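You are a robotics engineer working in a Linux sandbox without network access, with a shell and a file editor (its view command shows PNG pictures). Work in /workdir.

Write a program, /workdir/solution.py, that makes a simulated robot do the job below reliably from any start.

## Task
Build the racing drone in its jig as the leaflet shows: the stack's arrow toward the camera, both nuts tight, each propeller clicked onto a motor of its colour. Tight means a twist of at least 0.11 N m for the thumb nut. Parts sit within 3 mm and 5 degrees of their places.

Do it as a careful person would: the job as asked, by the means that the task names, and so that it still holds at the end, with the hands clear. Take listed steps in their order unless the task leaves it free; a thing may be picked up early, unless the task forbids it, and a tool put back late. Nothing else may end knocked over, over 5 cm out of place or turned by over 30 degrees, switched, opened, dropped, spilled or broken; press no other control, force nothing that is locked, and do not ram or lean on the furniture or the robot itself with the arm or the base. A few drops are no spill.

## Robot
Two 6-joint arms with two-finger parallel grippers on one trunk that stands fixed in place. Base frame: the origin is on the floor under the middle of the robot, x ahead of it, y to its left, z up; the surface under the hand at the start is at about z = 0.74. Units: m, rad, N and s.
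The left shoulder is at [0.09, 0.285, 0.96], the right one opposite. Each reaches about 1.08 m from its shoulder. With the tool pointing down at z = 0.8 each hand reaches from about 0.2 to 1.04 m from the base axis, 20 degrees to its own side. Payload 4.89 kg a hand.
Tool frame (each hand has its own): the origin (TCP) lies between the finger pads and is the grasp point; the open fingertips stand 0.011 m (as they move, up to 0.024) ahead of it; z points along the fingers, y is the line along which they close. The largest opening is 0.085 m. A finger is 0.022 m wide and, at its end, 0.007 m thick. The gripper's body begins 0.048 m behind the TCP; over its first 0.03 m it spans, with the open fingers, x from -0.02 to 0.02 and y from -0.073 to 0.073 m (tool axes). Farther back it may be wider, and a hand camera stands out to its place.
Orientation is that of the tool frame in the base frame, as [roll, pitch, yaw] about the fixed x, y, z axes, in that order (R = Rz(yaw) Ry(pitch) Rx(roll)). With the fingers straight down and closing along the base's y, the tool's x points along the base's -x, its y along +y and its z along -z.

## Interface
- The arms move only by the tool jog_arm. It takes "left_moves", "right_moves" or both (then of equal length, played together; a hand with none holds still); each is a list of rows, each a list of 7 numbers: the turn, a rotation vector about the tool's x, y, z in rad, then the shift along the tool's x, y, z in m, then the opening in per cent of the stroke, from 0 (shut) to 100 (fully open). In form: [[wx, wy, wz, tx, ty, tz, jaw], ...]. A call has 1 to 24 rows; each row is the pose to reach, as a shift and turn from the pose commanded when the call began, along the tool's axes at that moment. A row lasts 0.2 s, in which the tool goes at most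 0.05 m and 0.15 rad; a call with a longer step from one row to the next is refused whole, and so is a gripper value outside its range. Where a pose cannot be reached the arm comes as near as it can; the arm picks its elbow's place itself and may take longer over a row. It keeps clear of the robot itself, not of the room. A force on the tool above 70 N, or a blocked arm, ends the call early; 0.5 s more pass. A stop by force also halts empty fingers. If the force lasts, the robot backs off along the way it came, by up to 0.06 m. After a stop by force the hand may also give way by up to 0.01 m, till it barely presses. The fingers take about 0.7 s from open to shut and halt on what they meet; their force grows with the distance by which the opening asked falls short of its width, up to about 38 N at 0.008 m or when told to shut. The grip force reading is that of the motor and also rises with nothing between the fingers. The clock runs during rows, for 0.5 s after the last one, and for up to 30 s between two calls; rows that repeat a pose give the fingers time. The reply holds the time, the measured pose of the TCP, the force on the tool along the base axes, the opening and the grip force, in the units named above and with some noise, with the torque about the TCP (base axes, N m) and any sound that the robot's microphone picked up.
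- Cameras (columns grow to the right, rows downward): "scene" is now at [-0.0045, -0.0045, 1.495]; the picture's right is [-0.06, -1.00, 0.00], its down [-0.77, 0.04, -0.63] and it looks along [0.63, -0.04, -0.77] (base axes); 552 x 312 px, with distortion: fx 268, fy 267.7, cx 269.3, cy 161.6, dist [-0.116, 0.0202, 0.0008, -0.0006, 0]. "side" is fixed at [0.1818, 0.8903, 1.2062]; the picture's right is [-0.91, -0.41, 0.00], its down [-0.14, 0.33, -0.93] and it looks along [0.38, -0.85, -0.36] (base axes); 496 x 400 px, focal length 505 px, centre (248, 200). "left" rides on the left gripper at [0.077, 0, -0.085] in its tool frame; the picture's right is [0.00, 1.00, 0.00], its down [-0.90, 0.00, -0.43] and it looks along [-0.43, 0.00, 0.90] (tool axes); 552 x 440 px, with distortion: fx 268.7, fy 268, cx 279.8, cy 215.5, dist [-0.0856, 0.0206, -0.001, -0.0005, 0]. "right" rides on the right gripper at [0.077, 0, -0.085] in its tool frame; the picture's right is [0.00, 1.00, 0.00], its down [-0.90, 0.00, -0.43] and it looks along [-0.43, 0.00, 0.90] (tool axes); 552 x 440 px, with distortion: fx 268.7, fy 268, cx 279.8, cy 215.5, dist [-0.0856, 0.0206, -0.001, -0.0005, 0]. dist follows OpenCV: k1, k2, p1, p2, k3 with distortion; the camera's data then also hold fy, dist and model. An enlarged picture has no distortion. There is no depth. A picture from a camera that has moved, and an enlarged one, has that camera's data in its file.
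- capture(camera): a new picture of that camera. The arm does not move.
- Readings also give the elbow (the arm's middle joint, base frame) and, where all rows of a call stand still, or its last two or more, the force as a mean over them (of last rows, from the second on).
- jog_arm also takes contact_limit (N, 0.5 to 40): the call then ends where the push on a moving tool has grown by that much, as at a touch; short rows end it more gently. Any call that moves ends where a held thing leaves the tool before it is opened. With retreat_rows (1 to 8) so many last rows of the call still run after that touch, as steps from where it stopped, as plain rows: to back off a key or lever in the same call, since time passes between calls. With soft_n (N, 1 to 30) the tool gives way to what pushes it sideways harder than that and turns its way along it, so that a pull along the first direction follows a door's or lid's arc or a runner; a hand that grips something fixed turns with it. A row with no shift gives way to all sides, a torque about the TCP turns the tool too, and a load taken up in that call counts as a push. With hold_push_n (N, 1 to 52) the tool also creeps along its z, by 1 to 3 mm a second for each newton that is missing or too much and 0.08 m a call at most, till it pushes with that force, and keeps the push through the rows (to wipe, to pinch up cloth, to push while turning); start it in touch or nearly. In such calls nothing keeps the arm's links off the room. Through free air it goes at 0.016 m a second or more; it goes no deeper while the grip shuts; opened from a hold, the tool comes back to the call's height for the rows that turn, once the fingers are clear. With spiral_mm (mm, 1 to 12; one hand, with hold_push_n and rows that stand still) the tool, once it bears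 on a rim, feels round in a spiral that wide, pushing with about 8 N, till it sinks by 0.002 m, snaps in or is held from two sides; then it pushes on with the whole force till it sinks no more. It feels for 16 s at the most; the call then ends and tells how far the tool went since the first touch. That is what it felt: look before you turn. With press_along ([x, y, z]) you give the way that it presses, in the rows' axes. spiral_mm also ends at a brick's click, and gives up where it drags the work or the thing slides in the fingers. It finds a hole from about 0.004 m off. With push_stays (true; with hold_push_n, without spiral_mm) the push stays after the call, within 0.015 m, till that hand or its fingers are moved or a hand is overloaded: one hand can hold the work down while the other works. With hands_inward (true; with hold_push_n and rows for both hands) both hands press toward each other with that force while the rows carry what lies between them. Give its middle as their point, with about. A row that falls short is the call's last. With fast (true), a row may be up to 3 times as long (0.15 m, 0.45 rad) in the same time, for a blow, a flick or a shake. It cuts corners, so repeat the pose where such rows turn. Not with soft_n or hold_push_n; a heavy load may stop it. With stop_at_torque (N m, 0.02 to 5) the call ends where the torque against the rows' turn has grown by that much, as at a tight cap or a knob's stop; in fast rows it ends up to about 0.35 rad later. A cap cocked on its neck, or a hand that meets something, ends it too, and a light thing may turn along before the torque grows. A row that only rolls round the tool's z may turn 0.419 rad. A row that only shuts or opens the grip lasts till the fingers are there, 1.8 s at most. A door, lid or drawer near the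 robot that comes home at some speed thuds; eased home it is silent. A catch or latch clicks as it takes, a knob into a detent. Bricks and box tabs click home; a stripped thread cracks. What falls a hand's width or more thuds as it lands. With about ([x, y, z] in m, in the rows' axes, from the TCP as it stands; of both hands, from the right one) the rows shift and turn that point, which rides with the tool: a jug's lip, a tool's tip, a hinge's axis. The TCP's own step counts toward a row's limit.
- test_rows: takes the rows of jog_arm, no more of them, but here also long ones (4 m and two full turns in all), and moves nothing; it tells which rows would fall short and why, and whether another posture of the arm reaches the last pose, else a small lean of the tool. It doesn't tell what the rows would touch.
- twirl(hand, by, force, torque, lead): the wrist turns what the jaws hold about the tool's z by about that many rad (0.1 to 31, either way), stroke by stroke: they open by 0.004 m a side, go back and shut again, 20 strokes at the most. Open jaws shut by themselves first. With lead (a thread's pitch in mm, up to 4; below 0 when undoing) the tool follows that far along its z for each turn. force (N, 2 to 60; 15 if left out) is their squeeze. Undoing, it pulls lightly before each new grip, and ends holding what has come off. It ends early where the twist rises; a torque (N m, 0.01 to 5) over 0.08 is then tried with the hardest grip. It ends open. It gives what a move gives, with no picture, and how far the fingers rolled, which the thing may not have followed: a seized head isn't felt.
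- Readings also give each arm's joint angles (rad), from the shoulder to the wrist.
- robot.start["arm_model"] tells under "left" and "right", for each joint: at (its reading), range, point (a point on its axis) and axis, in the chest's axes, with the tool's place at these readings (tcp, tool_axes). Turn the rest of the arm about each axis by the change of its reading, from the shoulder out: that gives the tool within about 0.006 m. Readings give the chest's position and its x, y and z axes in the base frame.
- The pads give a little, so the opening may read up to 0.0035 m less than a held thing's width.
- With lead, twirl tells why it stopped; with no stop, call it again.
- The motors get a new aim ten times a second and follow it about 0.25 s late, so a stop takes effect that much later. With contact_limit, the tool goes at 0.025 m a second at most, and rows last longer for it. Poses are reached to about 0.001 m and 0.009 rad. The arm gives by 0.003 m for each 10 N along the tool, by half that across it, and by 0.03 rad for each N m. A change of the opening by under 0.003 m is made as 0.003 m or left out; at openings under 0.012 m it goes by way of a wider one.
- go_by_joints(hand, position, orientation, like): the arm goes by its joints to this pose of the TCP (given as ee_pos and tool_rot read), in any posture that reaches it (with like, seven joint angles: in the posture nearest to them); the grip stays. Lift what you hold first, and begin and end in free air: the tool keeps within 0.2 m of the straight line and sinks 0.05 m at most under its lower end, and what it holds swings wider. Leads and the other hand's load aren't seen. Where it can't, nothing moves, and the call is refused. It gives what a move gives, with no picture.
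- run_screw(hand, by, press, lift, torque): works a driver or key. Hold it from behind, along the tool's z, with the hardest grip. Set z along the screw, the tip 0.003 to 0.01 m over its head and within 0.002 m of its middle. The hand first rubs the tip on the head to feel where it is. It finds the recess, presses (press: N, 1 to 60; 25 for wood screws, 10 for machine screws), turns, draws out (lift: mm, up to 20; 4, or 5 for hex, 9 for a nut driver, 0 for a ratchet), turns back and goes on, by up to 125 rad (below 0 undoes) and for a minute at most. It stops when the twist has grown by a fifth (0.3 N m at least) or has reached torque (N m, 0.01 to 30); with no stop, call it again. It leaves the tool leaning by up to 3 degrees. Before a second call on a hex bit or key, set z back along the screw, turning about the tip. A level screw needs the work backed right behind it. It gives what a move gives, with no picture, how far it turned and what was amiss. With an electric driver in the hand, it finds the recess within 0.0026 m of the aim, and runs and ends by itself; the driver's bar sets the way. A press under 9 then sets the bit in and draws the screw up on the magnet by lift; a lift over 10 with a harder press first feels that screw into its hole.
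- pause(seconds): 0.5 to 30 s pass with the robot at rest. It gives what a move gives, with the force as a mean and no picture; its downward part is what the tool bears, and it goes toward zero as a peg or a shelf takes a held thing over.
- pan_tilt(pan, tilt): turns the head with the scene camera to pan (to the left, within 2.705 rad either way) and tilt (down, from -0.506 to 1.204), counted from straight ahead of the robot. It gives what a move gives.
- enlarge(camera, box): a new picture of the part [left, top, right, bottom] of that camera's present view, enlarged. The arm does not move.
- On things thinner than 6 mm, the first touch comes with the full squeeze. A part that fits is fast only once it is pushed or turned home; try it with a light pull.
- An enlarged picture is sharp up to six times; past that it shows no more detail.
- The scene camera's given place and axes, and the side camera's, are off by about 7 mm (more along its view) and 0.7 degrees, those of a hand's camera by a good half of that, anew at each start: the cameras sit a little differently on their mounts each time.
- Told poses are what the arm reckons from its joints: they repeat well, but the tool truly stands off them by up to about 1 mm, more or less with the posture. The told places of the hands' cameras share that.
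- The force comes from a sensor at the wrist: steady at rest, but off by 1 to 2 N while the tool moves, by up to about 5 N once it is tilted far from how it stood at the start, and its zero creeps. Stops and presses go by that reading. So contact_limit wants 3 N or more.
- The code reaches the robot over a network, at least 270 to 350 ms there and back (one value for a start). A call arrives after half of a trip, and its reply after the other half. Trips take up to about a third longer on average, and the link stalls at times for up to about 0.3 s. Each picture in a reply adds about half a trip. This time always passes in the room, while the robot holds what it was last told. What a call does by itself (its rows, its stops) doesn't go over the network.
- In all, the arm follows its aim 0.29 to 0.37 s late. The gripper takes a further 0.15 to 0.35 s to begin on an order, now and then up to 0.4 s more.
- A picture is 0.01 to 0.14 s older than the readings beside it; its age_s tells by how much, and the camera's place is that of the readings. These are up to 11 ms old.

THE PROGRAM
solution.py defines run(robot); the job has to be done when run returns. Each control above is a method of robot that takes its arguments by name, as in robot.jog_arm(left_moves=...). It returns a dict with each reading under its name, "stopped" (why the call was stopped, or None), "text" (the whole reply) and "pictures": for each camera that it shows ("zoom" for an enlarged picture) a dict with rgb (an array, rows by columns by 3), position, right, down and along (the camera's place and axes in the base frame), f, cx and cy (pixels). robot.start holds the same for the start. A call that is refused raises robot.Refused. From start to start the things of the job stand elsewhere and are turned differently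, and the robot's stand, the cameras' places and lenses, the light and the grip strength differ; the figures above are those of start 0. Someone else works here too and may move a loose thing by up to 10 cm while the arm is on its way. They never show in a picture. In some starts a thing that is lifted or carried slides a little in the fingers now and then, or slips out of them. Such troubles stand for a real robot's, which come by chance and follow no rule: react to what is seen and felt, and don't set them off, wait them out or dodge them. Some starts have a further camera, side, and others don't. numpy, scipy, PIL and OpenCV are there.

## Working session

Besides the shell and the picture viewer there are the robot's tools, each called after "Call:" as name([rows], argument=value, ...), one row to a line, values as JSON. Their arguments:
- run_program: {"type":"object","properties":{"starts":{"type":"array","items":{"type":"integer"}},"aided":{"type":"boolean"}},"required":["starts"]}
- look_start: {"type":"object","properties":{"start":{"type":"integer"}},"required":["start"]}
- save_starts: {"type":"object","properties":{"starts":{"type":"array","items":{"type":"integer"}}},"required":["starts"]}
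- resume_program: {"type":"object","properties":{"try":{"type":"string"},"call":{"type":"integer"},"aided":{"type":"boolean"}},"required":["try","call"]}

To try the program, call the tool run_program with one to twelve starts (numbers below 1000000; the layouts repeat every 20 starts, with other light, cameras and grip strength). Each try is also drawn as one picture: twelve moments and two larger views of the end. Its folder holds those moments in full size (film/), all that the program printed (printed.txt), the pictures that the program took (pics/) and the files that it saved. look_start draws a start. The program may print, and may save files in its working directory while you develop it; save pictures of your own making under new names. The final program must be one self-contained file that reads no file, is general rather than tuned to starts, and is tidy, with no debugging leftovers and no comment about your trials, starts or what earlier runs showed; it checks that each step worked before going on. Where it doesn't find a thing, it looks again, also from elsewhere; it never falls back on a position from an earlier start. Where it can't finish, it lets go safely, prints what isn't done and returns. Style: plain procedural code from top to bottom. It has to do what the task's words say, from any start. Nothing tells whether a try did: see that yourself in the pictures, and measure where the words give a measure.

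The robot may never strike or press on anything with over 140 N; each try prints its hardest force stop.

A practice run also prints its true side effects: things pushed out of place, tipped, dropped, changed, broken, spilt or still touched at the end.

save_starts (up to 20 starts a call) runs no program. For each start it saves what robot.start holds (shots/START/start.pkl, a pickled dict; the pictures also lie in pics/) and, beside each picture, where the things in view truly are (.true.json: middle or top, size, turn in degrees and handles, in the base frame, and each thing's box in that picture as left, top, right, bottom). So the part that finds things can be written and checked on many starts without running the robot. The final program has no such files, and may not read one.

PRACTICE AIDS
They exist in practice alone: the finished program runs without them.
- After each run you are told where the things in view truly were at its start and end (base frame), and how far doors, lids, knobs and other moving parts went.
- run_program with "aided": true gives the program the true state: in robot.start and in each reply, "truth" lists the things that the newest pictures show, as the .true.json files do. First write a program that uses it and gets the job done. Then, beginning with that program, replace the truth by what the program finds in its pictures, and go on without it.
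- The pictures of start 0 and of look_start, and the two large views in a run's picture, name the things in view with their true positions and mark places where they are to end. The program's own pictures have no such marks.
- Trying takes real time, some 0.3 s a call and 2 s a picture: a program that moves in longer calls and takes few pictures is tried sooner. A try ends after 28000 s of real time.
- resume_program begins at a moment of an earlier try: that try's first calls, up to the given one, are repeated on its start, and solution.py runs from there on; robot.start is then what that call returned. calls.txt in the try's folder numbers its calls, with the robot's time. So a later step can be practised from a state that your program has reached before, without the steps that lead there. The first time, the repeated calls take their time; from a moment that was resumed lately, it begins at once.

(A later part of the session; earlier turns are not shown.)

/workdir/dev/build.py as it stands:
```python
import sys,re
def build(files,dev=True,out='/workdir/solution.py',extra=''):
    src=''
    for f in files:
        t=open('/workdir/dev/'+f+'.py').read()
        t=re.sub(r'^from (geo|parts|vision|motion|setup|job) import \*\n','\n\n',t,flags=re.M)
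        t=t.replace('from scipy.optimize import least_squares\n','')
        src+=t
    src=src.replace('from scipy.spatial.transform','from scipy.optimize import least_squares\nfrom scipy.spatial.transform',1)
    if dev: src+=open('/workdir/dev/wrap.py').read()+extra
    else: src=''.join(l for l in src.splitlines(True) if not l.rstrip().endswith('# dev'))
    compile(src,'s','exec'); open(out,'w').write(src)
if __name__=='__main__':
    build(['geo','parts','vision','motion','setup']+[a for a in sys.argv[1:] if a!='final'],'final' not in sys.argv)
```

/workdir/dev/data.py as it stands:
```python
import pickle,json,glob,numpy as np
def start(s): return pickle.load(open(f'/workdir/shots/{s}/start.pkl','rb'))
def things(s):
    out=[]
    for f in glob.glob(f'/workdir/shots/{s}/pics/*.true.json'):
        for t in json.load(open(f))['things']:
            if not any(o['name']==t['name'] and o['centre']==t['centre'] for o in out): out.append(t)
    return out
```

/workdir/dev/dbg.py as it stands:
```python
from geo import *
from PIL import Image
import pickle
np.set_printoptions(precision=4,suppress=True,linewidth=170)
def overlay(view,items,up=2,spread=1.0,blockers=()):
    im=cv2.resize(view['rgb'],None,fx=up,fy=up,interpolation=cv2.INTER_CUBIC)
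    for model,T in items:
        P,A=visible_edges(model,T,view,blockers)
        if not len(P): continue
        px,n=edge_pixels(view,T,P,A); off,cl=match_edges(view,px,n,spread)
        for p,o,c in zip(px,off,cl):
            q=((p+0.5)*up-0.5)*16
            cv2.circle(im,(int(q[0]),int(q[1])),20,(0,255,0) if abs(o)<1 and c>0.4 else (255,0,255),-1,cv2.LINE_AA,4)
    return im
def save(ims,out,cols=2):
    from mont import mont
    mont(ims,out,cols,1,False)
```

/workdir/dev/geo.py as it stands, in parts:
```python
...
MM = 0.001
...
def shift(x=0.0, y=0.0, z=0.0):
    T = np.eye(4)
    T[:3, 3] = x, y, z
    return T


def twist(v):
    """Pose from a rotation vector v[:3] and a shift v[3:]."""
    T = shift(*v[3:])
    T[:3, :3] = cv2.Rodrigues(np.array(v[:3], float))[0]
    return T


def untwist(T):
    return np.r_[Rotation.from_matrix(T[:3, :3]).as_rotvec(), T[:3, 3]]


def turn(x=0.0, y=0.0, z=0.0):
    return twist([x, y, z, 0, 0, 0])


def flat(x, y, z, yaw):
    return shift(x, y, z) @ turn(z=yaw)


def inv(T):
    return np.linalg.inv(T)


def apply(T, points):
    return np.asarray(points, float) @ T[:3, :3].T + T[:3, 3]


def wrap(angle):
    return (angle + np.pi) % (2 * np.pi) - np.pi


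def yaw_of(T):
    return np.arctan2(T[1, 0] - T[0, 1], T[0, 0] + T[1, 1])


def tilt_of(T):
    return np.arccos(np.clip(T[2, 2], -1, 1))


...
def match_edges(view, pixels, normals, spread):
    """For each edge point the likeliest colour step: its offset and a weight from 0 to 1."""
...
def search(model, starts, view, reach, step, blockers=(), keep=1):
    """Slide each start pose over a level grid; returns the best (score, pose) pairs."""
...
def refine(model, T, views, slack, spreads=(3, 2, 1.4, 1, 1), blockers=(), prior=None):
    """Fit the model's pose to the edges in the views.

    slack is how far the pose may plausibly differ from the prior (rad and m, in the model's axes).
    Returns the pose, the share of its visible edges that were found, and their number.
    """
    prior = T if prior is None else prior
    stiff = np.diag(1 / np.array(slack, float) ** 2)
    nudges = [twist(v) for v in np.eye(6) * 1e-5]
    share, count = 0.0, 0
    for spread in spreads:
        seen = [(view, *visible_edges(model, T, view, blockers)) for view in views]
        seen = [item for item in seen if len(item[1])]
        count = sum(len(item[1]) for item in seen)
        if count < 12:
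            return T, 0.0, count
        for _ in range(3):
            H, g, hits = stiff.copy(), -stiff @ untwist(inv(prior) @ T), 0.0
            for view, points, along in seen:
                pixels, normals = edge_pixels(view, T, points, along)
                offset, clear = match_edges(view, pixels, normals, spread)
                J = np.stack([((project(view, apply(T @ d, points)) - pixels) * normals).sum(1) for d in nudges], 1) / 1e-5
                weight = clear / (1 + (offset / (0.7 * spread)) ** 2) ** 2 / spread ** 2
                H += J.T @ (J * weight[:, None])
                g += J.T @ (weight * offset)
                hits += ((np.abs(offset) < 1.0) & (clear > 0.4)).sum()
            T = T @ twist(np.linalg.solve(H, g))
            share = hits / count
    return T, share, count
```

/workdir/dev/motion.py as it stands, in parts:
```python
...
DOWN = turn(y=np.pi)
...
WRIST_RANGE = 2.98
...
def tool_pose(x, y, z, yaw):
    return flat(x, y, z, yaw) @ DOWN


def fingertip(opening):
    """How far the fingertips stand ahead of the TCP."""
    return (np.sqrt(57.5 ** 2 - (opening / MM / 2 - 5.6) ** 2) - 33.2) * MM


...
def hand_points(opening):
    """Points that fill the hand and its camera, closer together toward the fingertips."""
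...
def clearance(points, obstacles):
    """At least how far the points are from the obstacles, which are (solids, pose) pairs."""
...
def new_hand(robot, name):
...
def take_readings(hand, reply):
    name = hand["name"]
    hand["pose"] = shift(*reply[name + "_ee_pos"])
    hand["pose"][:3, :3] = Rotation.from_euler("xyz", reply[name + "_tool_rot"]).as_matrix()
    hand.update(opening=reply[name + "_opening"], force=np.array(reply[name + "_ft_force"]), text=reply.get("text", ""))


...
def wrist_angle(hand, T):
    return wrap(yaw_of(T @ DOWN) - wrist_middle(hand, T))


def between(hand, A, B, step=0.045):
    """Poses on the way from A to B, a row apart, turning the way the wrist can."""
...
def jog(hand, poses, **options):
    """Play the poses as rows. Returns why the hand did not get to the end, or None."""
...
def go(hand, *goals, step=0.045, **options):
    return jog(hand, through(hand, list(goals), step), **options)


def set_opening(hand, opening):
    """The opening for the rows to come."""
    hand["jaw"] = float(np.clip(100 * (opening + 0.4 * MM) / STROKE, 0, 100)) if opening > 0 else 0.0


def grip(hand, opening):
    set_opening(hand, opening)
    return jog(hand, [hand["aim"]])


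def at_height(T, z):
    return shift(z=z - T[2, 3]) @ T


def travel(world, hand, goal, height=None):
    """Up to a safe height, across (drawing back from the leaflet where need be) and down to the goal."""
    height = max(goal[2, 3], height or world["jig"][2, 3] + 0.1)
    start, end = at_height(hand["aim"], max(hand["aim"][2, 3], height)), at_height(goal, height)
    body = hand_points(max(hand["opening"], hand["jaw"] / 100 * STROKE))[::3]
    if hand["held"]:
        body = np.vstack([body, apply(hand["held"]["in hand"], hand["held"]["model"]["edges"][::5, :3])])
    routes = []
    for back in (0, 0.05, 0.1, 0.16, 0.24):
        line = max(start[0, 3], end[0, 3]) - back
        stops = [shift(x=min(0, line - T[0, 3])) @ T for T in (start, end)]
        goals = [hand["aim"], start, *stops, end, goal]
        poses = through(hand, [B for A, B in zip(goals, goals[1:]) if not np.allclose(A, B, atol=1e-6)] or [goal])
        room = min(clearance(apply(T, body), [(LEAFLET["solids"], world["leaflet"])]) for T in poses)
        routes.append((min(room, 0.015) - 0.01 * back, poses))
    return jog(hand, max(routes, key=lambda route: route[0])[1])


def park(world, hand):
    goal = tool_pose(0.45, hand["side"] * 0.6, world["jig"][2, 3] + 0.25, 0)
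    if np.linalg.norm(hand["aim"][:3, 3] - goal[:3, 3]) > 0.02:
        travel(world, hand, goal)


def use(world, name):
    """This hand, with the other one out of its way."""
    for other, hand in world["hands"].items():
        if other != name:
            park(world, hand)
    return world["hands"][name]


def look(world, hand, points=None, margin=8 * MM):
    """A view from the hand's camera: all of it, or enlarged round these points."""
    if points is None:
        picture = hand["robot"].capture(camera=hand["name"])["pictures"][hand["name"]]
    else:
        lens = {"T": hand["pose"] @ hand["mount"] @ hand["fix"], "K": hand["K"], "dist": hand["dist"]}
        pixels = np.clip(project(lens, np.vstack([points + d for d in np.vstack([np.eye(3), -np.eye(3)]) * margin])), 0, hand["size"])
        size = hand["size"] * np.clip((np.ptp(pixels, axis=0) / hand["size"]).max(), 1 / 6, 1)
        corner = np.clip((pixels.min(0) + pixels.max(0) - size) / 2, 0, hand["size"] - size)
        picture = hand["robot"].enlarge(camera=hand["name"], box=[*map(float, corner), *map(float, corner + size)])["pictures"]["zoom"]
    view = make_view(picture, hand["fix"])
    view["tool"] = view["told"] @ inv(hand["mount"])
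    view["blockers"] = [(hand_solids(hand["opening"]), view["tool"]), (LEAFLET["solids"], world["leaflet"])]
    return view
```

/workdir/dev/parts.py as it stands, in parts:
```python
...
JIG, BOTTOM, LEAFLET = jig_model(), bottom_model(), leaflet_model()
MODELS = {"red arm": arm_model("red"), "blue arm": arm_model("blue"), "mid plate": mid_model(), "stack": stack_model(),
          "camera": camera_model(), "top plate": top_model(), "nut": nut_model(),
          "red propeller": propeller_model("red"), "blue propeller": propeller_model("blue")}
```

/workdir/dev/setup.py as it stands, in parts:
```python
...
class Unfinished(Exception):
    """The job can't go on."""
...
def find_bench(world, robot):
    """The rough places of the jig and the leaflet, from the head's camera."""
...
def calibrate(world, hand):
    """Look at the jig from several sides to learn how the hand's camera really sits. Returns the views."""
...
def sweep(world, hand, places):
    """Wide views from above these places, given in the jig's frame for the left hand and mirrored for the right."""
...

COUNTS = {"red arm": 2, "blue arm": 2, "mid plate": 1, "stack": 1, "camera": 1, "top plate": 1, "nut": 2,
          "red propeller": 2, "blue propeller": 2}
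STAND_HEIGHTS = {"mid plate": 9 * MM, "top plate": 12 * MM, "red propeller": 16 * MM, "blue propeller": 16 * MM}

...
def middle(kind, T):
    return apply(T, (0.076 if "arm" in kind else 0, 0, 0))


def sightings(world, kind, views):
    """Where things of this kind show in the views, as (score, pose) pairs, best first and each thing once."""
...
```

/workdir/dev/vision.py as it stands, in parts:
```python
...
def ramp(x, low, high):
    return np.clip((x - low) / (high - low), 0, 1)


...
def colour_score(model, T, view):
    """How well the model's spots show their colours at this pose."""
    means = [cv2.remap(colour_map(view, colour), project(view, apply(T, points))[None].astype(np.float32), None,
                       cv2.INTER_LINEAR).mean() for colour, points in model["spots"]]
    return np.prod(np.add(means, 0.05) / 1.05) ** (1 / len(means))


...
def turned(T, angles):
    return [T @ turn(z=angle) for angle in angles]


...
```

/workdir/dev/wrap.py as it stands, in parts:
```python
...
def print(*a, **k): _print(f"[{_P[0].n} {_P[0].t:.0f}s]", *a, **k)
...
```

View /tmp/007_start13.png

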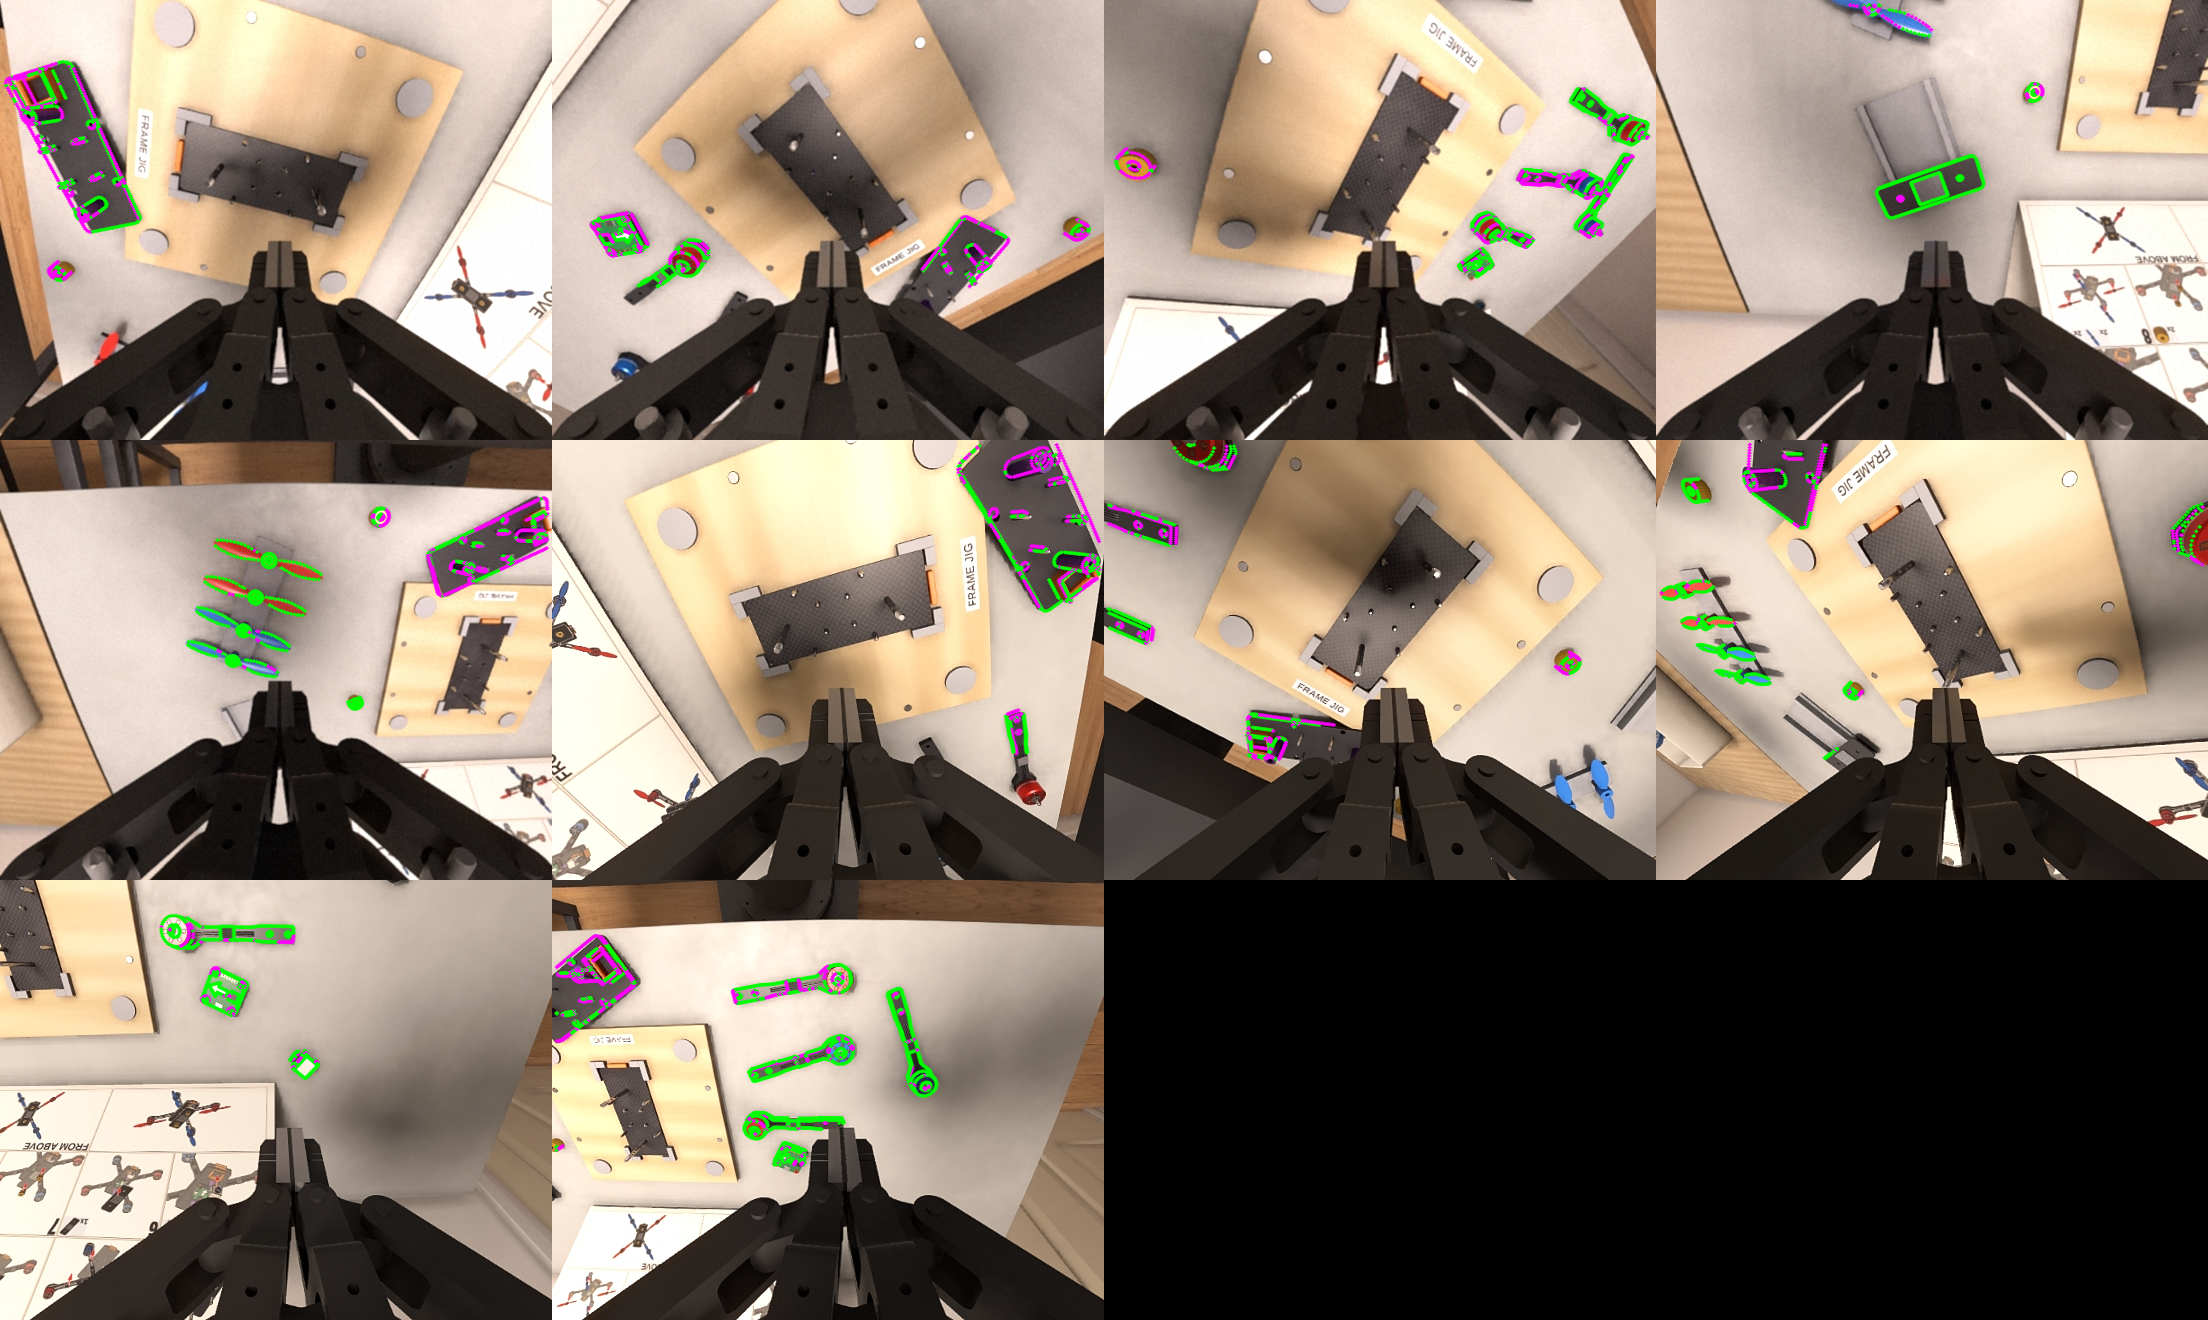

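```bash
cd /workdir/dev; python3 - <<'E'
s=open('geo.py').read()
s=s.replace('''                offset, clear = match_edges(view, pixels, normals, spread)
''','''                unit = max(1, 0.25 * MM * view["K"][0, 0] / np.linalg.norm(apply(T, points[0]) - view["T"][:3, 3]))
                offset, clear = match_edges(view, pixels, normals, spread * unit)
''')
s=s.replace('''weight = clear / (1 + (offset / (0.7 * spread)) ** 2) ** 2 / spread ** 2''','''weight = clear / (1 + (offset / (0.7 * spread * unit)) ** 2) ** 2 / (spread * unit) ** 2''')
s=s.replace('''(np.abs(offset) < 1.0)''','''(np.abs(offset) < unit)''')
open('geo.py','w').write(s)
s=open('motion.py').read()
s=s.replace('''    height = max(goal[2, 3], height or world["jig"][2, 3] + 0.1)
''','''    height = max(goal[2, 3], cruising_height(world, hand))
''').replace('def travel(world, hand, goal, height=None):','''def cruising_height(world, hand):
    """The TCP's height at which the fingers and what they hold pass over everything on the bench."""
    below = fingertip(0)
    if hand["held"]:
        below = max(below, apply(hand["in hand"], hand["held"]["model"]["edges"][:, :3])[:, 2].max())
    return world["jig"][2, 3] + 0.06 + below


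def travel(world, hand, goal):''').replace('hand["held"]["in hand"]','hand["in hand"]')
s=s.replace('''    goal = tool_pose(0.45, hand["side"] * 0.6, world["jig"][2, 3] + 0.25, 0)
''','''    goal = tool_pose(0.45, hand["side"] * 0.6, world["jig"][2, 3] + 0.25, 0)
    if hand["held"]:
        goal = tool_pose(*apply(world["jig"], (0, hand["side"] * 0.42, 0))[:2], cruising_height(world, hand), 0)
''')
s=s.replace('1 / 6, 1)','1 / 5, 1)')
open('motion.py','w').write(s)
E
cat >> vision.py <<'E'


def measure(model, starts, view, reach, slack, blockers=()):
    """The best fit to be had near any of these poses: the pose and the share of its edges that were found."""
    near = [T for _, T in search(model, starts, view, reach, max(reach / 6, 0.4 * MM), blockers, keep=4)]
    fits = [refine(model, T, [view], slack, blockers=blockers) for T in [starts[0]] + near]
    T, share, _ = max(fits, key=lambda fit: fit[1])
    return T, share
E
cat >> setup.py <<'E'


def survey(world):
    """Measure both hands' cameras, then list all the loose parts."""
    views = []
    for name in ("right", "left"):
        hand = use(world, name)
        views += calibrate(world, hand) + sweep(world, hand, SWEEP[:2])
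    world["bottom"] = {"kind": "bottom plate", "model": BOTTOM, "T": world["jig"], "placed": True}
    world["parts"] = [world["bottom"]]
    world["leaflet"], _, _ = refine(LEAFLET, world["leaflet"], views, (1e-3, 1e-3, 0.03, 0.015, 0.015, 1e-3), (10, 6, 3, 2))
    for kind, count in COUNTS.items():
        found = sightings(world, kind, views)[:count]
        print("seen", kind, [(round(float(score), 2), *T[:2, 3].round(3).tolist()) for score, T in found])  # dev
        poses = [T for score, T in found if score > 0.55]
        for T in poses + [None] * (count - len(poses)):
            world["parts"].append({"kind": kind, "model": MODELS[kind], "T": T, "placed": False})
E
sed -i 's/^STAND_HEIGHTS = /SWEEP = [(0.13, 0.27), (-0.1, 0.27), (-0.1, 0.05), (0.1, 0.05), (0.15, 0.42), (-0.05, 0.42)]\nSTAND_HEIGHTS = /' setup.py
cat > job.py <<'E'
from setup import *
# ---------------------------------------------------------------- picking a part up

# In mm of each part's frame. width: between the fingers; tip: height of the fingertips; spots: where along x it can be
# taken; turns: the hand's yaws on it, the better first; copies: how many yaws of it fit its seat; entry: how far above its
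# seat it meets its pins; holes: what has to line up; sight: where in the tool frame its seat can be seen past it.
HANDLING = {
    "arm": dict(width=12, tip=1.2, spots=(94, 88, 80), turns=(0, 180), copies=1, entry=12.1, holes=((16, 0), (35, 0)), sight=(55, 28)),
    "mid plate": dict(width=58, tip=-3.5, spots=(0, -5, 5), turns=(0, 180), copies=1, entry=40.1, holes=((-40, 0), (40, 0)), sight=(60, 58)),
    "stack": dict(width=39, tip=1.5, spots=(0, -4, 4), turns=(0, 180), copies=1, entry=16.1, holes=((-15, -15), (15, 15)), sight=(55, 10)),
    "camera": dict(width=22, tip=13, spots=(-3,), turns=(0, 180), copies=1, entry=11.1, holes=((-9, -11), (9, 11)), sight=(50, 10)),
    "top plate": dict(width=44, tip=-3, spots=(0, -10, 10), turns=(0, 180), copies=2, entry=11.2, holes=((-40, 0), (40, 0)), sight=(60, 50)),
    "nut": dict(width=17.6, tip=4, spots=(0,), turns=range(0, 360, 30), copies=6, entry=8.8, holes=((0, 0),), sight=(35, 10)),
    "propeller": dict(width=15, tip=1.5, spots=(0,), turns=(0, 180), copies=2, entry=8, holes=((0, 0),), sight=(35, 28)),
}


def handling(part):
    return HANDLING[part["kind"].removeprefix("red ").removeprefix("blue ")]


def obstacles(world, but=None):
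    """Everything on the bench as (solids, pose) pairs."""
    held = [hand["held"] for hand in world["hands"].values()]
    return [(JIG["solids"], world["jig"]), (LEAFLET["solids"], world["leaflet"])] + [
        (part["model"]["solids"], part["T"]) for part in world["parts"]
        if part["T"] is not None and not any(part is other for other in held + [but])]


def nearby(things, T, reach=0.3):
    return [(solids, place) for solids, place in things
            if solids is LEAFLET["solids"] or np.linalg.norm(place[:2, 3] - T[:2, 3]) < reach]


def seats(part, seat):
    return turned(seat, np.arange(handling(part)["copies"]) * 2 * np.pi / handling(part)["copies"])


def seat_cost(world, hand, part, tool):
    """How awkward it is to let go of the part at this tool pose."""
    if abs(wrist_angle(hand, tool)) > WRIST_RANGE:
        return np.inf
    room = clearance(apply(tool, hand_points((handling(part)["width"] + 5) * MM)), nearby(obstacles(world, part), tool, 0.15))
    return 0.3 * abs(wrist_angle(hand, tool)) + 8 * ramp(room, 2 * MM, -2 * MM)


def plan_grasps(world, part, seat, names):
    """Ways to take the part so that it can be set on its seat, as (cost, hand's name, tool in the part's frame, gap)."""
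    how, plans = handling(part), []
    things = nearby(obstacles(world, part), part["T"])
    for spot in how["spots"]:
        for yaw in how["turns"]:
            grasp = tool_pose(spot * MM, 0, how["tip"] * MM + fingertip(how["width"] * MM), np.radians(yaw))
            tool = part["T"] @ grasp
            rooms = [(min(clearance(apply(tool, hand_points(how["width"] * MM + 2 * gap)), things), gap), gap)
                     for gap in (5 * MM, 3.5 * MM, 2 * MM)]
            room, gap = max(rooms)
            for name in names:
                hand = world["hands"][name]
                if abs(wrist_angle(hand, tool)) < WRIST_RANGE:
                    cost = (min(seat_cost(world, hand, part, T @ grasp) for T in seats(part, seat))
                            + 6 * ramp(room, 3 * MM, 0) + 10 * ramp(room, 0, -8 * MM) + 0.1 * abs(wrist_angle(hand, tool))
                            + 0.3 * how["spots"].index(spot) + 1.5 * ("arm" in part["kind"] and yaw != 0)
                            + 15 * max(0, 0.05 - hand["side"] * (tool[1, 3] - seat[1, 3])))
                    plans.append((cost, name, grasp, gap))
    return sorted((plan for plan in plans if plan[0] < np.inf), key=lambda plan: plan[0])


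def watch_pose(world, hand, part, tool):
    """An upright tool pose with about this yaw from which the part shows in front of the fingers."""
    x, y, _ = middle(part["kind"], part["T"])
    pose = tool_pose(x, y, cruising_height(world, hand), yaw_of(tool @ DOWN))
    for back in (0.03, 0.015, 0):
        T = pose @ shift(x=-back)
        if (abs(wrist_angle(hand, T)) < WRIST_RANGE
                and clearance(apply(T, hand_points(0.06)), [(LEAFLET["solids"], world["leaflet"])]) > 0.01):
            return T
    return tool_pose(x - 0.03, y, pose[2, 3] + 0.03, 0)


def polish(world, part, T, view):
    """The exact pose of a loose part that shows near T, and its score. It may lie aslant or on top of something."""
    model, blockers = part["model"], obstacles(world, part)[:1]
    T, share = measure(model, [T], view, 2 * MM, (2e-3, 2e-3, 0.05, 0.005, 0.005, 0.3 * MM), blockers)
    if part["kind"] == "mid plate" or share < 0.6:
        eye = view["T"][:3, 3]
        starts = [shift(*(eye - T[:3, 3]) * rise / (eye[2] - T[2, 3])) @ T @ turn(z=yaw) @ turn(roll, pitch)
                  for rise in (0, -7 * MM, 7 * MM) for yaw in (0, -0.05, 0.05)
                  for roll in (0, -0.17, 0.17) for pitch in (0, -0.12, 0.12)]
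        aslant, better = measure(model, starts, view, 6 * MM, (0.1, 0.1, 0.05, 0.005, 0.005, 0.005), blockers)
        aslant, better, _ = refine(model, aslant, [view], (0.1, 0.1, 0.05, 0.005, 0.005, 0.005), blockers=blockers)
        if better > share + 0.03:
            T, share = aslant, better
    return T, np.sqrt(share * colour_score(model, T, view))


def spot_part(world, part, view):
    """Update a loose part's pose from this view; returns whether it shows there."""
    twins = [other for other in world["parts"] if other is not part and other["kind"] == part["kind"] and other["T"] is not None]
    found = [T for score, T in sightings(world, part["kind"], [view]) if score > 0.4
             and all(np.linalg.norm(middle(part["kind"], T)[:2] - middle(part["kind"], twin["T"])[:2]) > 0.016 for twin in twins)]
    fits = [polish(world, part, T, view) for T in found[:2]]
    T, score = max(fits, key=lambda fit: fit[1], default=(None, 0))
    print("spot", part["kind"], round(score, 2), None if T is None else untwist(T).round(4))  # dev
    if score < 0.68:
        return False
    if part["T"] is not None:
        T = min(seats(part, T), key=lambda S: abs(wrap(yaw_of(S) - yaw_of(part["T"]))))
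        if part["kind"] == "nut":
            T = T @ turn(z=yaw_of(part["T"]) - yaw_of(T))
    part["T"] = T
    return True


def seek(world, part, names):
    """Look for a part that is not where it was: first round that place, then over the whole bench."""
    places = [(name, place) for place in SWEEP for name in names]
    if part["T"] is not None:
        x, y, _ = apply(inv(world["jig"]), middle(part["kind"], part["T"]))
        name = min(names, key=lambda name: -world["hands"][name]["side"] * y)
        side = world["hands"][name]["side"]
        places = [(name, (min(x + dx, 0.15), side * y)) for dx in (0, 0.09, -0.07)] + sorted(places, key=lambda item: item[0] != name)
    for name, place in places:
        if spot_part(world, part, sweep(world, use(world, name), [place])[0]):
            return
    raise Unfinished(f"the {part['kind']} was not found")


def outline(part, T):
    return apply(T, part["model"]["edges"][::3, :3])


def measure_in_hand(world, hand, view):
    """Update how the held part sits in the fingers; returns its pose, or None if it does not show there."""
    part = hand["held"]
    tip = shift(z=fingertip(hand["opening"]))
    starts = [view["tool"] @ tip @ twist((0, pitch, 0, 0, 0, sink)) @ inv(tip) @ hand["in hand"]
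              for pitch in (0, -0.08, 0.08, -0.18, 0.18) for sink in (0, -2 * MM, 2 * MM)]
    T, share = measure(part["model"], starts, view, 5 * MM, (0.02, 0.05, 0.02, 0.003, 0.002, 0.001))
    print("in hand", round(share, 2), (untwist(inv(hand["in hand"]) @ inv(view["tool"]) @ T) * 1000).round(1), "open", hand["opening"])  # dev
    if share < 0.35:
        return None
    hand["in hand"] = inv(view["tool"]) @ T
    return T


def holds(hand):
    return abs(hand["opening"] / MM + 1.5 - handling(hand["held"])["width"]) < 4.5


def let_go(world, hand):
    """Open a little and rise clear."""
    part, hand["held"] = hand["held"], None
    part["T"] = hand["pose"] @ hand["in hand"]
    grip(hand, (handling(part)["width"] + 6) * MM)
    rise(world, hand)


def rise(world, hand):
    clear = hand["aim"] @ shift(z=-0.015)
    return jog(hand, between(hand, hand["aim"], clear, 0.008)
               + between(hand, clear, at_height(clear, max(clear[2, 3], cruising_height(world, hand))), 0.025))


def take(world, hand, part, grasp, gap):
    """Lower the open fingers round the part and shut them; returns whether it is held as planned."""
    how = handling(part)
    tool, opening = part["T"] @ grasp, how["width"] * MM + 2 * gap
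    set_opening(hand, opening)
    over = tool @ shift(z=-(part["model"]["edges"][:, 2].max() - how["tip"] * MM + 4 * MM))
    if travel(world, hand, over):
        return False
    tool = shift(*(over[:2, 3] - hand["pose"][:2, 3]) / 2) @ tool
    if go(hand, tool, step=4 * MM, contact_limit=4):
        short = (inv(hand["pose"]) @ tool)[2, 3]
        print("touched", round(short * 1000, 1), hand["force"])  # dev
        if short > max(1, 1.5 - how["tip"]) * MM:
            return False
        go(hand, hand["aim"] @ shift(z=fingertip(opening) - fingertip(how["width"] * MM) - 0.5 * MM))
    grip(hand, 0)
    hand["held"], hand["in hand"] = part, inv(shift(z=hand["pose"][2, 3] - tool[2, 3]) @ grasp)
    if holds(hand) and measure_in_hand(world, hand, look(world, hand, outline(part, part["T"]))) is not None:
        return True
    hand["held"] = None
    grip(hand, opening)
    return False


def pick(world, part, seat, names):
    """Find the part, take it and lift it. Returns the hand that holds it."""
    for attempt in range(6):
        if part["T"] is None:
            seek(world, part, names)
        plans = plan_grasps(world, part, seat, names)
        if not plans:
            break
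        _, name, grasp, _ = plans[attempt // 2 % len(plans)]
        hand, expected = use(world, name), middle(part["kind"], part["T"])
        set_opening(hand, (handling(part)["width"] + 10) * MM)
        travel(world, hand, watch_pose(world, hand, part, part["T"] @ grasp))
        if not spot_part(world, part, look(world, hand)):
            seek(world, part, names)
            continue
        plans = plan_grasps(world, part, seat, [name])
        if not plans or np.linalg.norm(middle(part["kind"], part["T"]) - expected) > 0.02:
            continue
        cost, _, grasp, gap = plans[attempt // 2 % len(plans)]
        print("take", name, "cost", round(cost, 1), "gap", gap, untwist(grasp @ DOWN).round(3))  # dev
        taken = take(world, hand, part, grasp, gap)
        rise(world, hand)
        if taken and holds(hand):
            return hand
        hand["held"] = None
    raise Unfinished(f"the {part['kind']} could not be picked up")


# ---------------------------------------------------------------- setting it on its seat

def holes(part):
    return np.array([(x, y, 0) for x, y in handling(part)["holes"]]) * MM


def measure_anchors(world, anchors, view, blockers):
    """Measure the parts that a seat belongs to, each from where the one before it turned out to be."""
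    moved = np.eye(4)
    for anchor in anchors:
        first = anchor is anchors[0]
        swings = (0, -0.015, 0.015, -0.03, 0.03) if "arm" in anchor["kind"] else (0,)
        T, share = measure(anchor["model"], turned(moved @ anchor["T"], swings), view, (3 if first else 0.8) * MM,
                           (2e-3, 2e-3, 0.01, 0.002, 0.002, 0.5 * MM) if first else (1e-3, 1e-3, 3e-3, 5e-4, 5e-4, 1e-4),
                           [thing for thing in obstacles(world, anchor) if thing[0] is not JIG["solids"]] + blockers)
        print("anchor", anchor["kind"], round(share, 2), (untwist(inv(anchor["T"]) @ T) * 1000).round(1))  # dev
        if share < 0.3 and first:
            return False
        T = T if share >= 0.3 else moved @ anchor["T"]
        T = flat(*T[:3, 3], yaw_of(T))
        moved, anchor["T"] = T @ inv(anchor["T"]), T
    return True


def sight_seat(world, hand, anchors, offset):
    """Bring the held part beside its seat and measure both. Returns the seat, or None if the part is gone."""
    part = hand["held"]
    for x, y in np.multiply(handling(part)["sight"], [(1, 1), (1, -1), (1.3, 1.3), (1.3, -1.3)]) * MM:
        seat = min(seats(part, anchors[-1]["T"] @ offset), key=lambda T: seat_cost(world, hand, part, T @ inv(hand["in hand"])))
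        tool = seat @ inv(hand["in hand"])
        centre = apply(seat, holes(part).mean(0))
        goal = at_height(shift(*centre - tool[:3, 3]) @ tool @ shift(-x, -y), cruising_height(world, hand))
        if (abs(wrist_angle(hand, goal)) > WRIST_RANGE + 0.05
                or clearance(apply(goal, hand_points(hand["opening"])), [(LEAFLET["solids"], world["leaflet"])]) < 0.01):
            continue
        travel(world, hand, goal)
        if not holds(hand):
            return None
        pins = np.vstack([apply(seat @ shift(z=z * MM), holes(part)) for z in (0, handling(part)["entry"])])
        view = look(world, hand, pins, 30 * MM)
        before = anchors[-1]["T"]
        if measure_anchors(world, anchors, view, [(part["model"]["solids"], view["tool"] @ hand["in hand"])]):
            return anchors[-1]["T"] @ inv(before) @ seat
    raise Unfinished(f"the seat of the {part['kind']} was not seen")


def line_up(world, hand, seat):
    """Hold the part just above its pins with its holes over them. Returns its height above the seat, or None if it is gone."""
    part = hand["held"]
    wanted = seat @ shift(z=(handling(part)["entry"] + 3) * MM)
    travel(world, hand, wanted @ shift(z=6 * MM) @ inv(hand["in hand"]))
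    goal = wanted @ inv(hand["in hand"])
    for attempt in range(6):
        if attempt == 0:
            go(hand, goal, step=4 * MM, contact_limit=4)
        else:
            go(hand, shift(z=6 * MM) @ goal, goal, step=4 * MM)
        T = measure_in_hand(world, hand, look(world, hand, outline(part, hand["pose"] @ hand["in hand"]))) if holds(hand) else None
        if T is None:
            return None
        if len(holes(part)) == 1:
            wanted = wanted @ turn(z=wrap(yaw_of(T) - yaw_of(wanted)))
        miss = apply(T, holes(part)) - apply(wanted, holes(part))
        print("miss", (miss * 1000).round(2).tolist(), "tilt", round(tilt_of(T), 3))  # dev
        if np.linalg.norm(miss[:, :2], axis=1).max() < (0.4 + 0.1 * attempt) * MM and tilt_of(T) < 0.02 + 0.005 * attempt:
            break
        goal = wanted @ inv(T) @ hand["aim"]
    return apply(T, holes(part))[:, 2].mean() - seat[2, 3]


def lower(hand, height, entry):
    """Feel the part down its pins, giving way to side forces. Returns how far above its seat it came to rest."""
    floor, unloaded = hand["pose"][2, 3] - height, hand["force"]
    for limit in (5, 8, 12):
        z = hand["aim"][2, 3] - (hand["pose"][2, 3] - floor)
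        levels = [level for level in (entry - 3 * MM, 3 * MM, -0.7 * MM) if z + level < hand["aim"][2, 3]]
        stops = [hand["aim"]] + [at_height(hand["aim"], z + level) for level in levels]
        poses = [T for A, B, level in zip(stops, stops[1:], levels) for T in between(hand, A, B, (5 if level == 3 * MM else 1.5) * MM)]
        jog(hand, poses or stops, contact_limit=limit)
        height, push = hand["pose"][2, 3] - floor, hand["force"] - unloaded
        print("lowered to", round(height * 1000, 1), push.round(1), "open", hand["opening"])  # dev
        if height < 0.8 * MM or height > entry - 0.7 * MM or not holds(hand):
            break
        go(hand, shift(*push[:2] * 0.15 * MM, 0.5 * MM) @ hand["aim"])
    return height


def set_down(world, hand, anchors, offset):
    """Put the held part on its seat; the hand stays there and keeps hold. Returns False if the part is lost on the way."""
    part = hand["held"]
    entry = handling(part)["entry"] * MM
    for _ in range(4):
        seat = sight_seat(world, hand, anchors, offset)
        height = None if seat is None else line_up(world, hand, seat)
        if height is None:
            return False
        height = lower(hand, height, entry)
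        if not holds(hand):
            return False
        if height < (entry - 0.7 * MM if part["kind"] == "nut" or "propeller" in part["kind"] else 2 * MM):
            return True
        rise(world, hand)
    raise Unfinished(f"the {part['kind']} does not go onto its seat")


def is_seated(world, hand, part, anchors, offset):
    """Look whether the part sits on its seat."""
    travel(world, hand, watch_pose(world, hand, part, hand["aim"]))
    view = look(world, hand, outline(part, part["T"]), 25 * MM)
    seat = min(seats(part, anchors[-1]["T"] @ offset), key=lambda T: abs(wrap(yaw_of(T) - yaw_of(part["T"]))))
    blockers = [thing for thing in obstacles(world, part) if thing[0] is not JIG["solids"]]
    starts = [seat @ twist((0, 0, yaw, 0, 0, z)) for z in (0, 3 * MM) for yaw in (0, -0.025, 0.025)]
    T, share = measure(part["model"], starts, view, 3 * MM, (0.03, 0.03, 0.03, 0.003, 0.003, 0.002), blockers)
    off = middle(part["kind"], T) - middle(part["kind"], seat)
    print("seated?", part["kind"], round(share, 2), (off * 1000).round(1), untwist(inv(seat) @ T)[:3].round(3))  # dev
    if share < 0.35:
        return False
    part["T"] = T
    askew = max(tilt_of(T), abs(wrap(yaw_of(T) - yaw_of(seat))) if len(holes(part)) > 1 else 0)
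    return np.linalg.norm(off[:2]) < 2.5 * MM and abs(off[2]) < 2 * MM and askew < 0.07


def tighten(world, hand):
    """Run the nut down its stud until it is tight."""
    part = hand["held"]
    for _ in range(3):
        reply = hand["robot"].twirl(hand=hand["name"], by=31, force=15, torque=0.16, lead=0.8)
        take_readings(hand, reply)
        hand["aim"] = hand["pose"]
        print("twirl", hand["pose"][:3, 3], [l for l in reply["text"].split("\n") if not l.startswith(("right", "left", "chest", "head"))], hand["force"])  # dev
        if "torque" in reply["text"] or "twist" in reply["text"]:
            break
    let_go(world, hand)
    return True


def click_on(world, hand):
    """Press the propeller's hub with the shut fingertips until it clicks."""
    part = hand["held"]
    clicked = "click" in hand["text"]
    part["T"] = hand["pose"] @ hand["in hand"]
    hand["held"] = None
    grip(hand, (handling(part)["width"] + 6) * MM)
    top = tool_pose(*apply(part["T"], (0, 0, 10 * MM + fingertip(0))), yaw_of(hand["aim"] @ DOWN))
    go(hand, shift(z=4 * MM) @ top, step=8 * MM)
    grip(hand, 0)
    go(hand, shift(z=-2 * MM) @ top, step=1.5 * MM, contact_limit=4)
    for force in (20, 35, 50):
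        print("press", hand["pose"][:3, 3], hand["force"], clicked)  # dev
        clicked = clicked or "click" in hand["text"]
        if clicked:
            break
        take_readings(hand, hand["robot"].jog_arm(**{hand["name"] + "_moves": [[0, 0, 0, 0, 0, 0, 0]] * 4}, hold_push_n=force))
        hand["aim"] = hand["pose"]
    clicked = clicked or "click" in hand["text"]
    print("pressed", hand["pose"][:3, 3], hand["force"], clicked)  # dev
    rise(world, hand)
    return clicked


def clear_seat(world, part, seat):
    """If a loose part lies where this one is to go, the other hand picks that up early."""
    points = outline(part, seat)
    for other in world["parts"]:
        if other["kind"] == "mid plate" and other is not part and not other["placed"] and other["T"] is not None:
            if not world["hands"]["right"]["held"] and clearance(points, [(other["model"]["solids"], other["T"])]) < 0.012:
                pick(world, other, world["bottom"]["T"] @ shift(z=8.9 * MM), ["right"])


def fit(world, kind, anchors, offset):
    """One step of the leaflet: a part of this kind goes to this offset from the last of the anchors."""
    seat = anchors[-1]["T"] @ offset
    loose = [part for part in world["parts"] if part["kind"] == kind and not part["placed"]]
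    names = [name for name, hand in world["hands"].items() if not hand["held"]]
    part = min(loose, key=lambda part: 50 if part["T"] is None else min([plan[0] for plan in plan_grasps(world, part, seat, names)] + [40]))
    clear_seat(world, part, seat)
    for _ in range(5):
        holding = [name for name, hand in world["hands"].items() if hand["held"] is part]
        free = [name for name, hand in world["hands"].items() if not hand["held"]]
        hand = use(world, holding[0]) if holding else pick(world, part, seat, free)
        if not set_down(world, hand, anchors, offset):
            print("LOST", kind, hand["pose"][:3, 3], hand["opening"])  # dev
            let_go(world, hand)
            continue
        fast = True
        if kind == "nut":
            fast = tighten(world, hand)
        elif "propeller" in kind:
            fast = click_on(world, hand)
        else:
            let_go(world, hand)
        if is_seated(world, hand, part, anchors, offset) and fast:
            part["placed"] = True
            print("done:", kind)
            return part
    raise Unfinished(f"the {kind} does not stay on its seat")


def build(world):
    bottom = world["bottom"]
    arms = [fit(world, colour + " arm", [bottom], flat(0, 0, 2.9 * MM, np.radians(yaw)))
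            for colour, yaw in (("blue", -135), ("red", -45), ("blue", 45), ("red", 135))]
    mid = fit(world, "mid plate", [bottom], shift(z=8.9 * MM))
    fit(world, "stack", [mid], shift(z=2.8 * MM))
    fit(world, "camera", [mid], shift(-58 * MM, 0, 2.8 * MM))
    top = fit(world, "top plate", [mid, bottom], shift(z=37.8 * MM))
    for x in (-40, 40):
        fit(world, "nut", [top, bottom], shift(x * MM, 0, 40.2 * MM))
    for arm in arms:
        fit(world, arm["kind"].replace("arm", "propeller"), [arm], shift(128 * MM, 0, 25.1 * MM))


def run(robot):
    world = {"hands": {name: new_hand(robot, name) for name in ("left", "right")}}
    try:
        find_bench(world, robot)
        survey(world)
        build(world)
    except Unfinished as reason:
        print("Not finished:", reason)
        return
    for hand in world["hands"].values():
        park(world, hand)
E
cat > t5.py <<'E'
from dbg import *
from job import *
from data import *
import time
class R: pass
KIND={'red motor arm':'red arm','blue motor arm':'blue arm','flight stack':'stack','flight camera':'camera','thumb nut':'nut','red racing propeller':'red propeller','blue racing propeller':'blue propeller','mid plate':'mid plate','top plate':'top plate'}
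for s in range(20):
    r=R(); r.start=start(s)
    world = {"hands": {name: new_hand(r, name) for name in ("left", "right")}}
    find_bench(world,r)
    J=world['jig']; x=round((J[0,3]+0.005-0.027)/0.05)*0.05+0.027; y=round((J[1,3]-0.015)/0.05)*0.05+0.015
    if s==4: x=0.527
    world['leaflet']=shift(x-J[0,3],y-J[1,3])@world['leaflet']; world['jig']=shift(x,y,0.752)
    world['bottom']={"kind": "bottom plate", "model": BOTTOM, "T": world["jig"], "placed": True}; world['parts']=[world['bottom']]
    for t in things(s):
        if t['name'] not in KIND: continue
        k=KIND[t['name']]; yaw=np.radians(t['yaw']); z=t['foot_top_z'][0]
        if k=='mid plate': T=flat(*t['centre'][:2],t['centre'][2]-0.0145,yaw+np.pi/2)@shift(0.003)
        elif k=='top plate': T=flat(*t['centre'][:2],z,yaw+np.pi/2)
        elif k=='stack': T=flat(*t['centre'][:2],z,yaw+np.pi/2)
        elif k=='camera': T=flat(*t['centre'][:2],z,yaw+np.pi/2)@shift(0.0047)
        elif 'arm' in k: T=flat(*t['centre'][:2],z,yaw)@shift(-0.0765)
        else: T=flat(*t['centre'][:2],z,yaw)
        world['parts'].append(dict(kind=k,model=MODELS[k],T=T,placed=False))
    out=[]; t0=time.time()
    import job
    def fit(world,kind,anchors,offset):
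        seat=anchors[-1]['T']@offset
        loose=[p for p in world['parts'] if p['kind']==kind and not p['placed']]
        plans=[(plan_grasps(world,p,seat,['left','right'])+[(99,'-',DOWN,0)])[0] for p in loose]
        i=int(np.argmin([p[0] for p in plans])); p=loose[i]; c,n,g,gap=plans[i]
        bl=[(o['kind'],round(1e3*clearance(outline(p,seat),[(o['model']['solids'],o['T'])]))) for o in world['parts'] if not o['placed'] and o is not p]
        bl=[b for b in bl if b[1]<12]
        out.append(f"{kind[:3]}:{n[0]}{c:.0f}"+('F' if 'arm' in kind and abs(yaw_of(g@DOWN))>1 else '')+(f'g{gap*1e3:.0f}' if gap<0.004 else '')+(str(bl) if bl else ''))
        p['T']=seat; p['placed']=True; return p
    job.fit=fit; job.build(world)
    print(s,' '.join(out),round(time.time()-t0))
E
python3 t5.py
```

```text
0 blu:l1 red:l0 blu:l1 red:l1 mid:r0g4 sta:l0 cam:l0 top:r0 nut:l0 nut:r0 blu:r0 red:r0 blu:r0 red:r1 5
1 blu:l1[('blue propeller', 9)] red:l0[('mid plate', 11)] blu:l1 red:l2F mid:r0 sta:l0 cam:l0 top:r0 nut:l0 nut:r0 blu:r0 red:r0 blu:r0 red:r1 5
2 blu:l1 red:l0[('mid plate', 2)] blu:l1 red:l1 mid:r8 sta:l0 cam:l0 top:r0 nut:l0 nut:r0 blu:r0 red:r0 blu:r0 red:r1 6
3 blu:l1 red:l0 blu:l1 red:l1 mid:r0 sta:l0 cam:l0 top:r0 nut:r0 nut:r0g4 blu:r0 red:r0 blu:r0 red:r1 5
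4 blu:l1 red:l0 blu:l2F red:l1 mid:r0 sta:l0 cam:l0 top:r0 nut:r0 nut:l1 blu:r0 red:r0 blu:r0 red:r1 5
5 blu:l1 red:l0 blu:l1 red:l2F mid:r0 sta:l0 cam:l0 top:r0 nut:r0 nut:l0 blu:r0 red:r0 blu:r0 red:r1 5
6 blu:l1 red:l0 blu:l1 red:l1 mid:r0 sta:l0 cam:l0 top:r0 nut:r0 nut:l0 blu:r0 red:r0 blu:r0 red:r1 6
7 blu:l1 red:l0 blu:l1 red:l1 mid:r0 sta:l0 cam:l1 top:r0 nut:r0 nut:r0 blu:r0 red:r0 blu:r0 red:r1 6
8 blu:l1 red:l0[('mid plate', 11)] blu:l1 red:l1 mid:r13 sta:l0 cam:l0 top:r0 nut:r0 nut:r0 blu:r0 red:r0 blu:r0 red:r1 6
9 blu:l0[('blue propeller', 5), ('blue propeller', 11)] red:l0 blu:l1 red:l2F mid:r0 sta:l0 cam:l0 top:r0 nut:l0 nut:l0 blu:r0 red:r0 blu:r0 red:r1 6
10 blu:l1 red:l0[('mid plate', 7)] blu:l0 red:l1 mid:r10 sta:l0 cam:l0 top:r0 nut:r0 nut:r0 blu:r0 red:r0 blu:r0 red:r1 6
11 blu:l1 red:l0 blu:l1 red:l1 mid:r0 sta:l1 cam:l0 top:r0 nut:l0 nut:r0 blu:r0 red:r0 blu:r0 red:r1 6
12 blu:l1 red:l0 blu:l1 red:l2F mid:r0 sta:l0 cam:l0 top:r0 nut:l0 nut:l0 blu:r0 red:r0 blu:r0 red:r1 6
13 blu:l0[('mid plate', 11)] red:l0 blu:l1 red:l2F mid:r1g4 sta:l0 cam:l0 top:r0 nut:r0 nut:r0 blu:r0 red:r0 blu:r0 red:r1 6
14 blu:l1 red:l0g4 blu:l1 red:l2F mid:r0 sta:l0 cam:l0 top:r0 nut:r0 nut:l0 blu:r0 red:r0 blu:r0 red:r1 6
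15 blu:l1[('red propeller', 0)] red:l0 blu:l1 red:l2F mid:r0 sta:l0 cam:l0 top:r0 nut:l0 nut:l0 blu:r0 red:r4g2 blu:r0 red:r5g2 5
16 blu:l1 red:l2g2 blu:l0 red:l2F mid:r0 sta:l1 cam:l0 top:r0 nut:r0 nut:l0 blu:r0 red:r0 blu:r0 red:r1 4
17 blu:l1[('blue propeller', 6), ('blue propeller', 10)] red:l0 blu:l1 red:l1 mid:r0 sta:l0 cam:l1 top:r0 nut:l0 nut:r0 blu:r0 red:r0 blu:r0 red:r1 5
18 blu:l1 red:l0 blu:l2g2 red:l1 mid:r0 sta:l1 cam:l0 top:r0 nut:l0g4 nut:l1 blu:r0 red:r0 blu:r0 red:r1 5
19 blu:l1 red:l0 blu:l0 red:l1 mid:r0 sta:l0 cam:l0 top:r0 nut:l0 nut:r0 blu:r0 red:r0 blu:r0 red:r1 5
```

```bash
cd /workdir/dev; python3 build.py job
```

```text
(no output)
```

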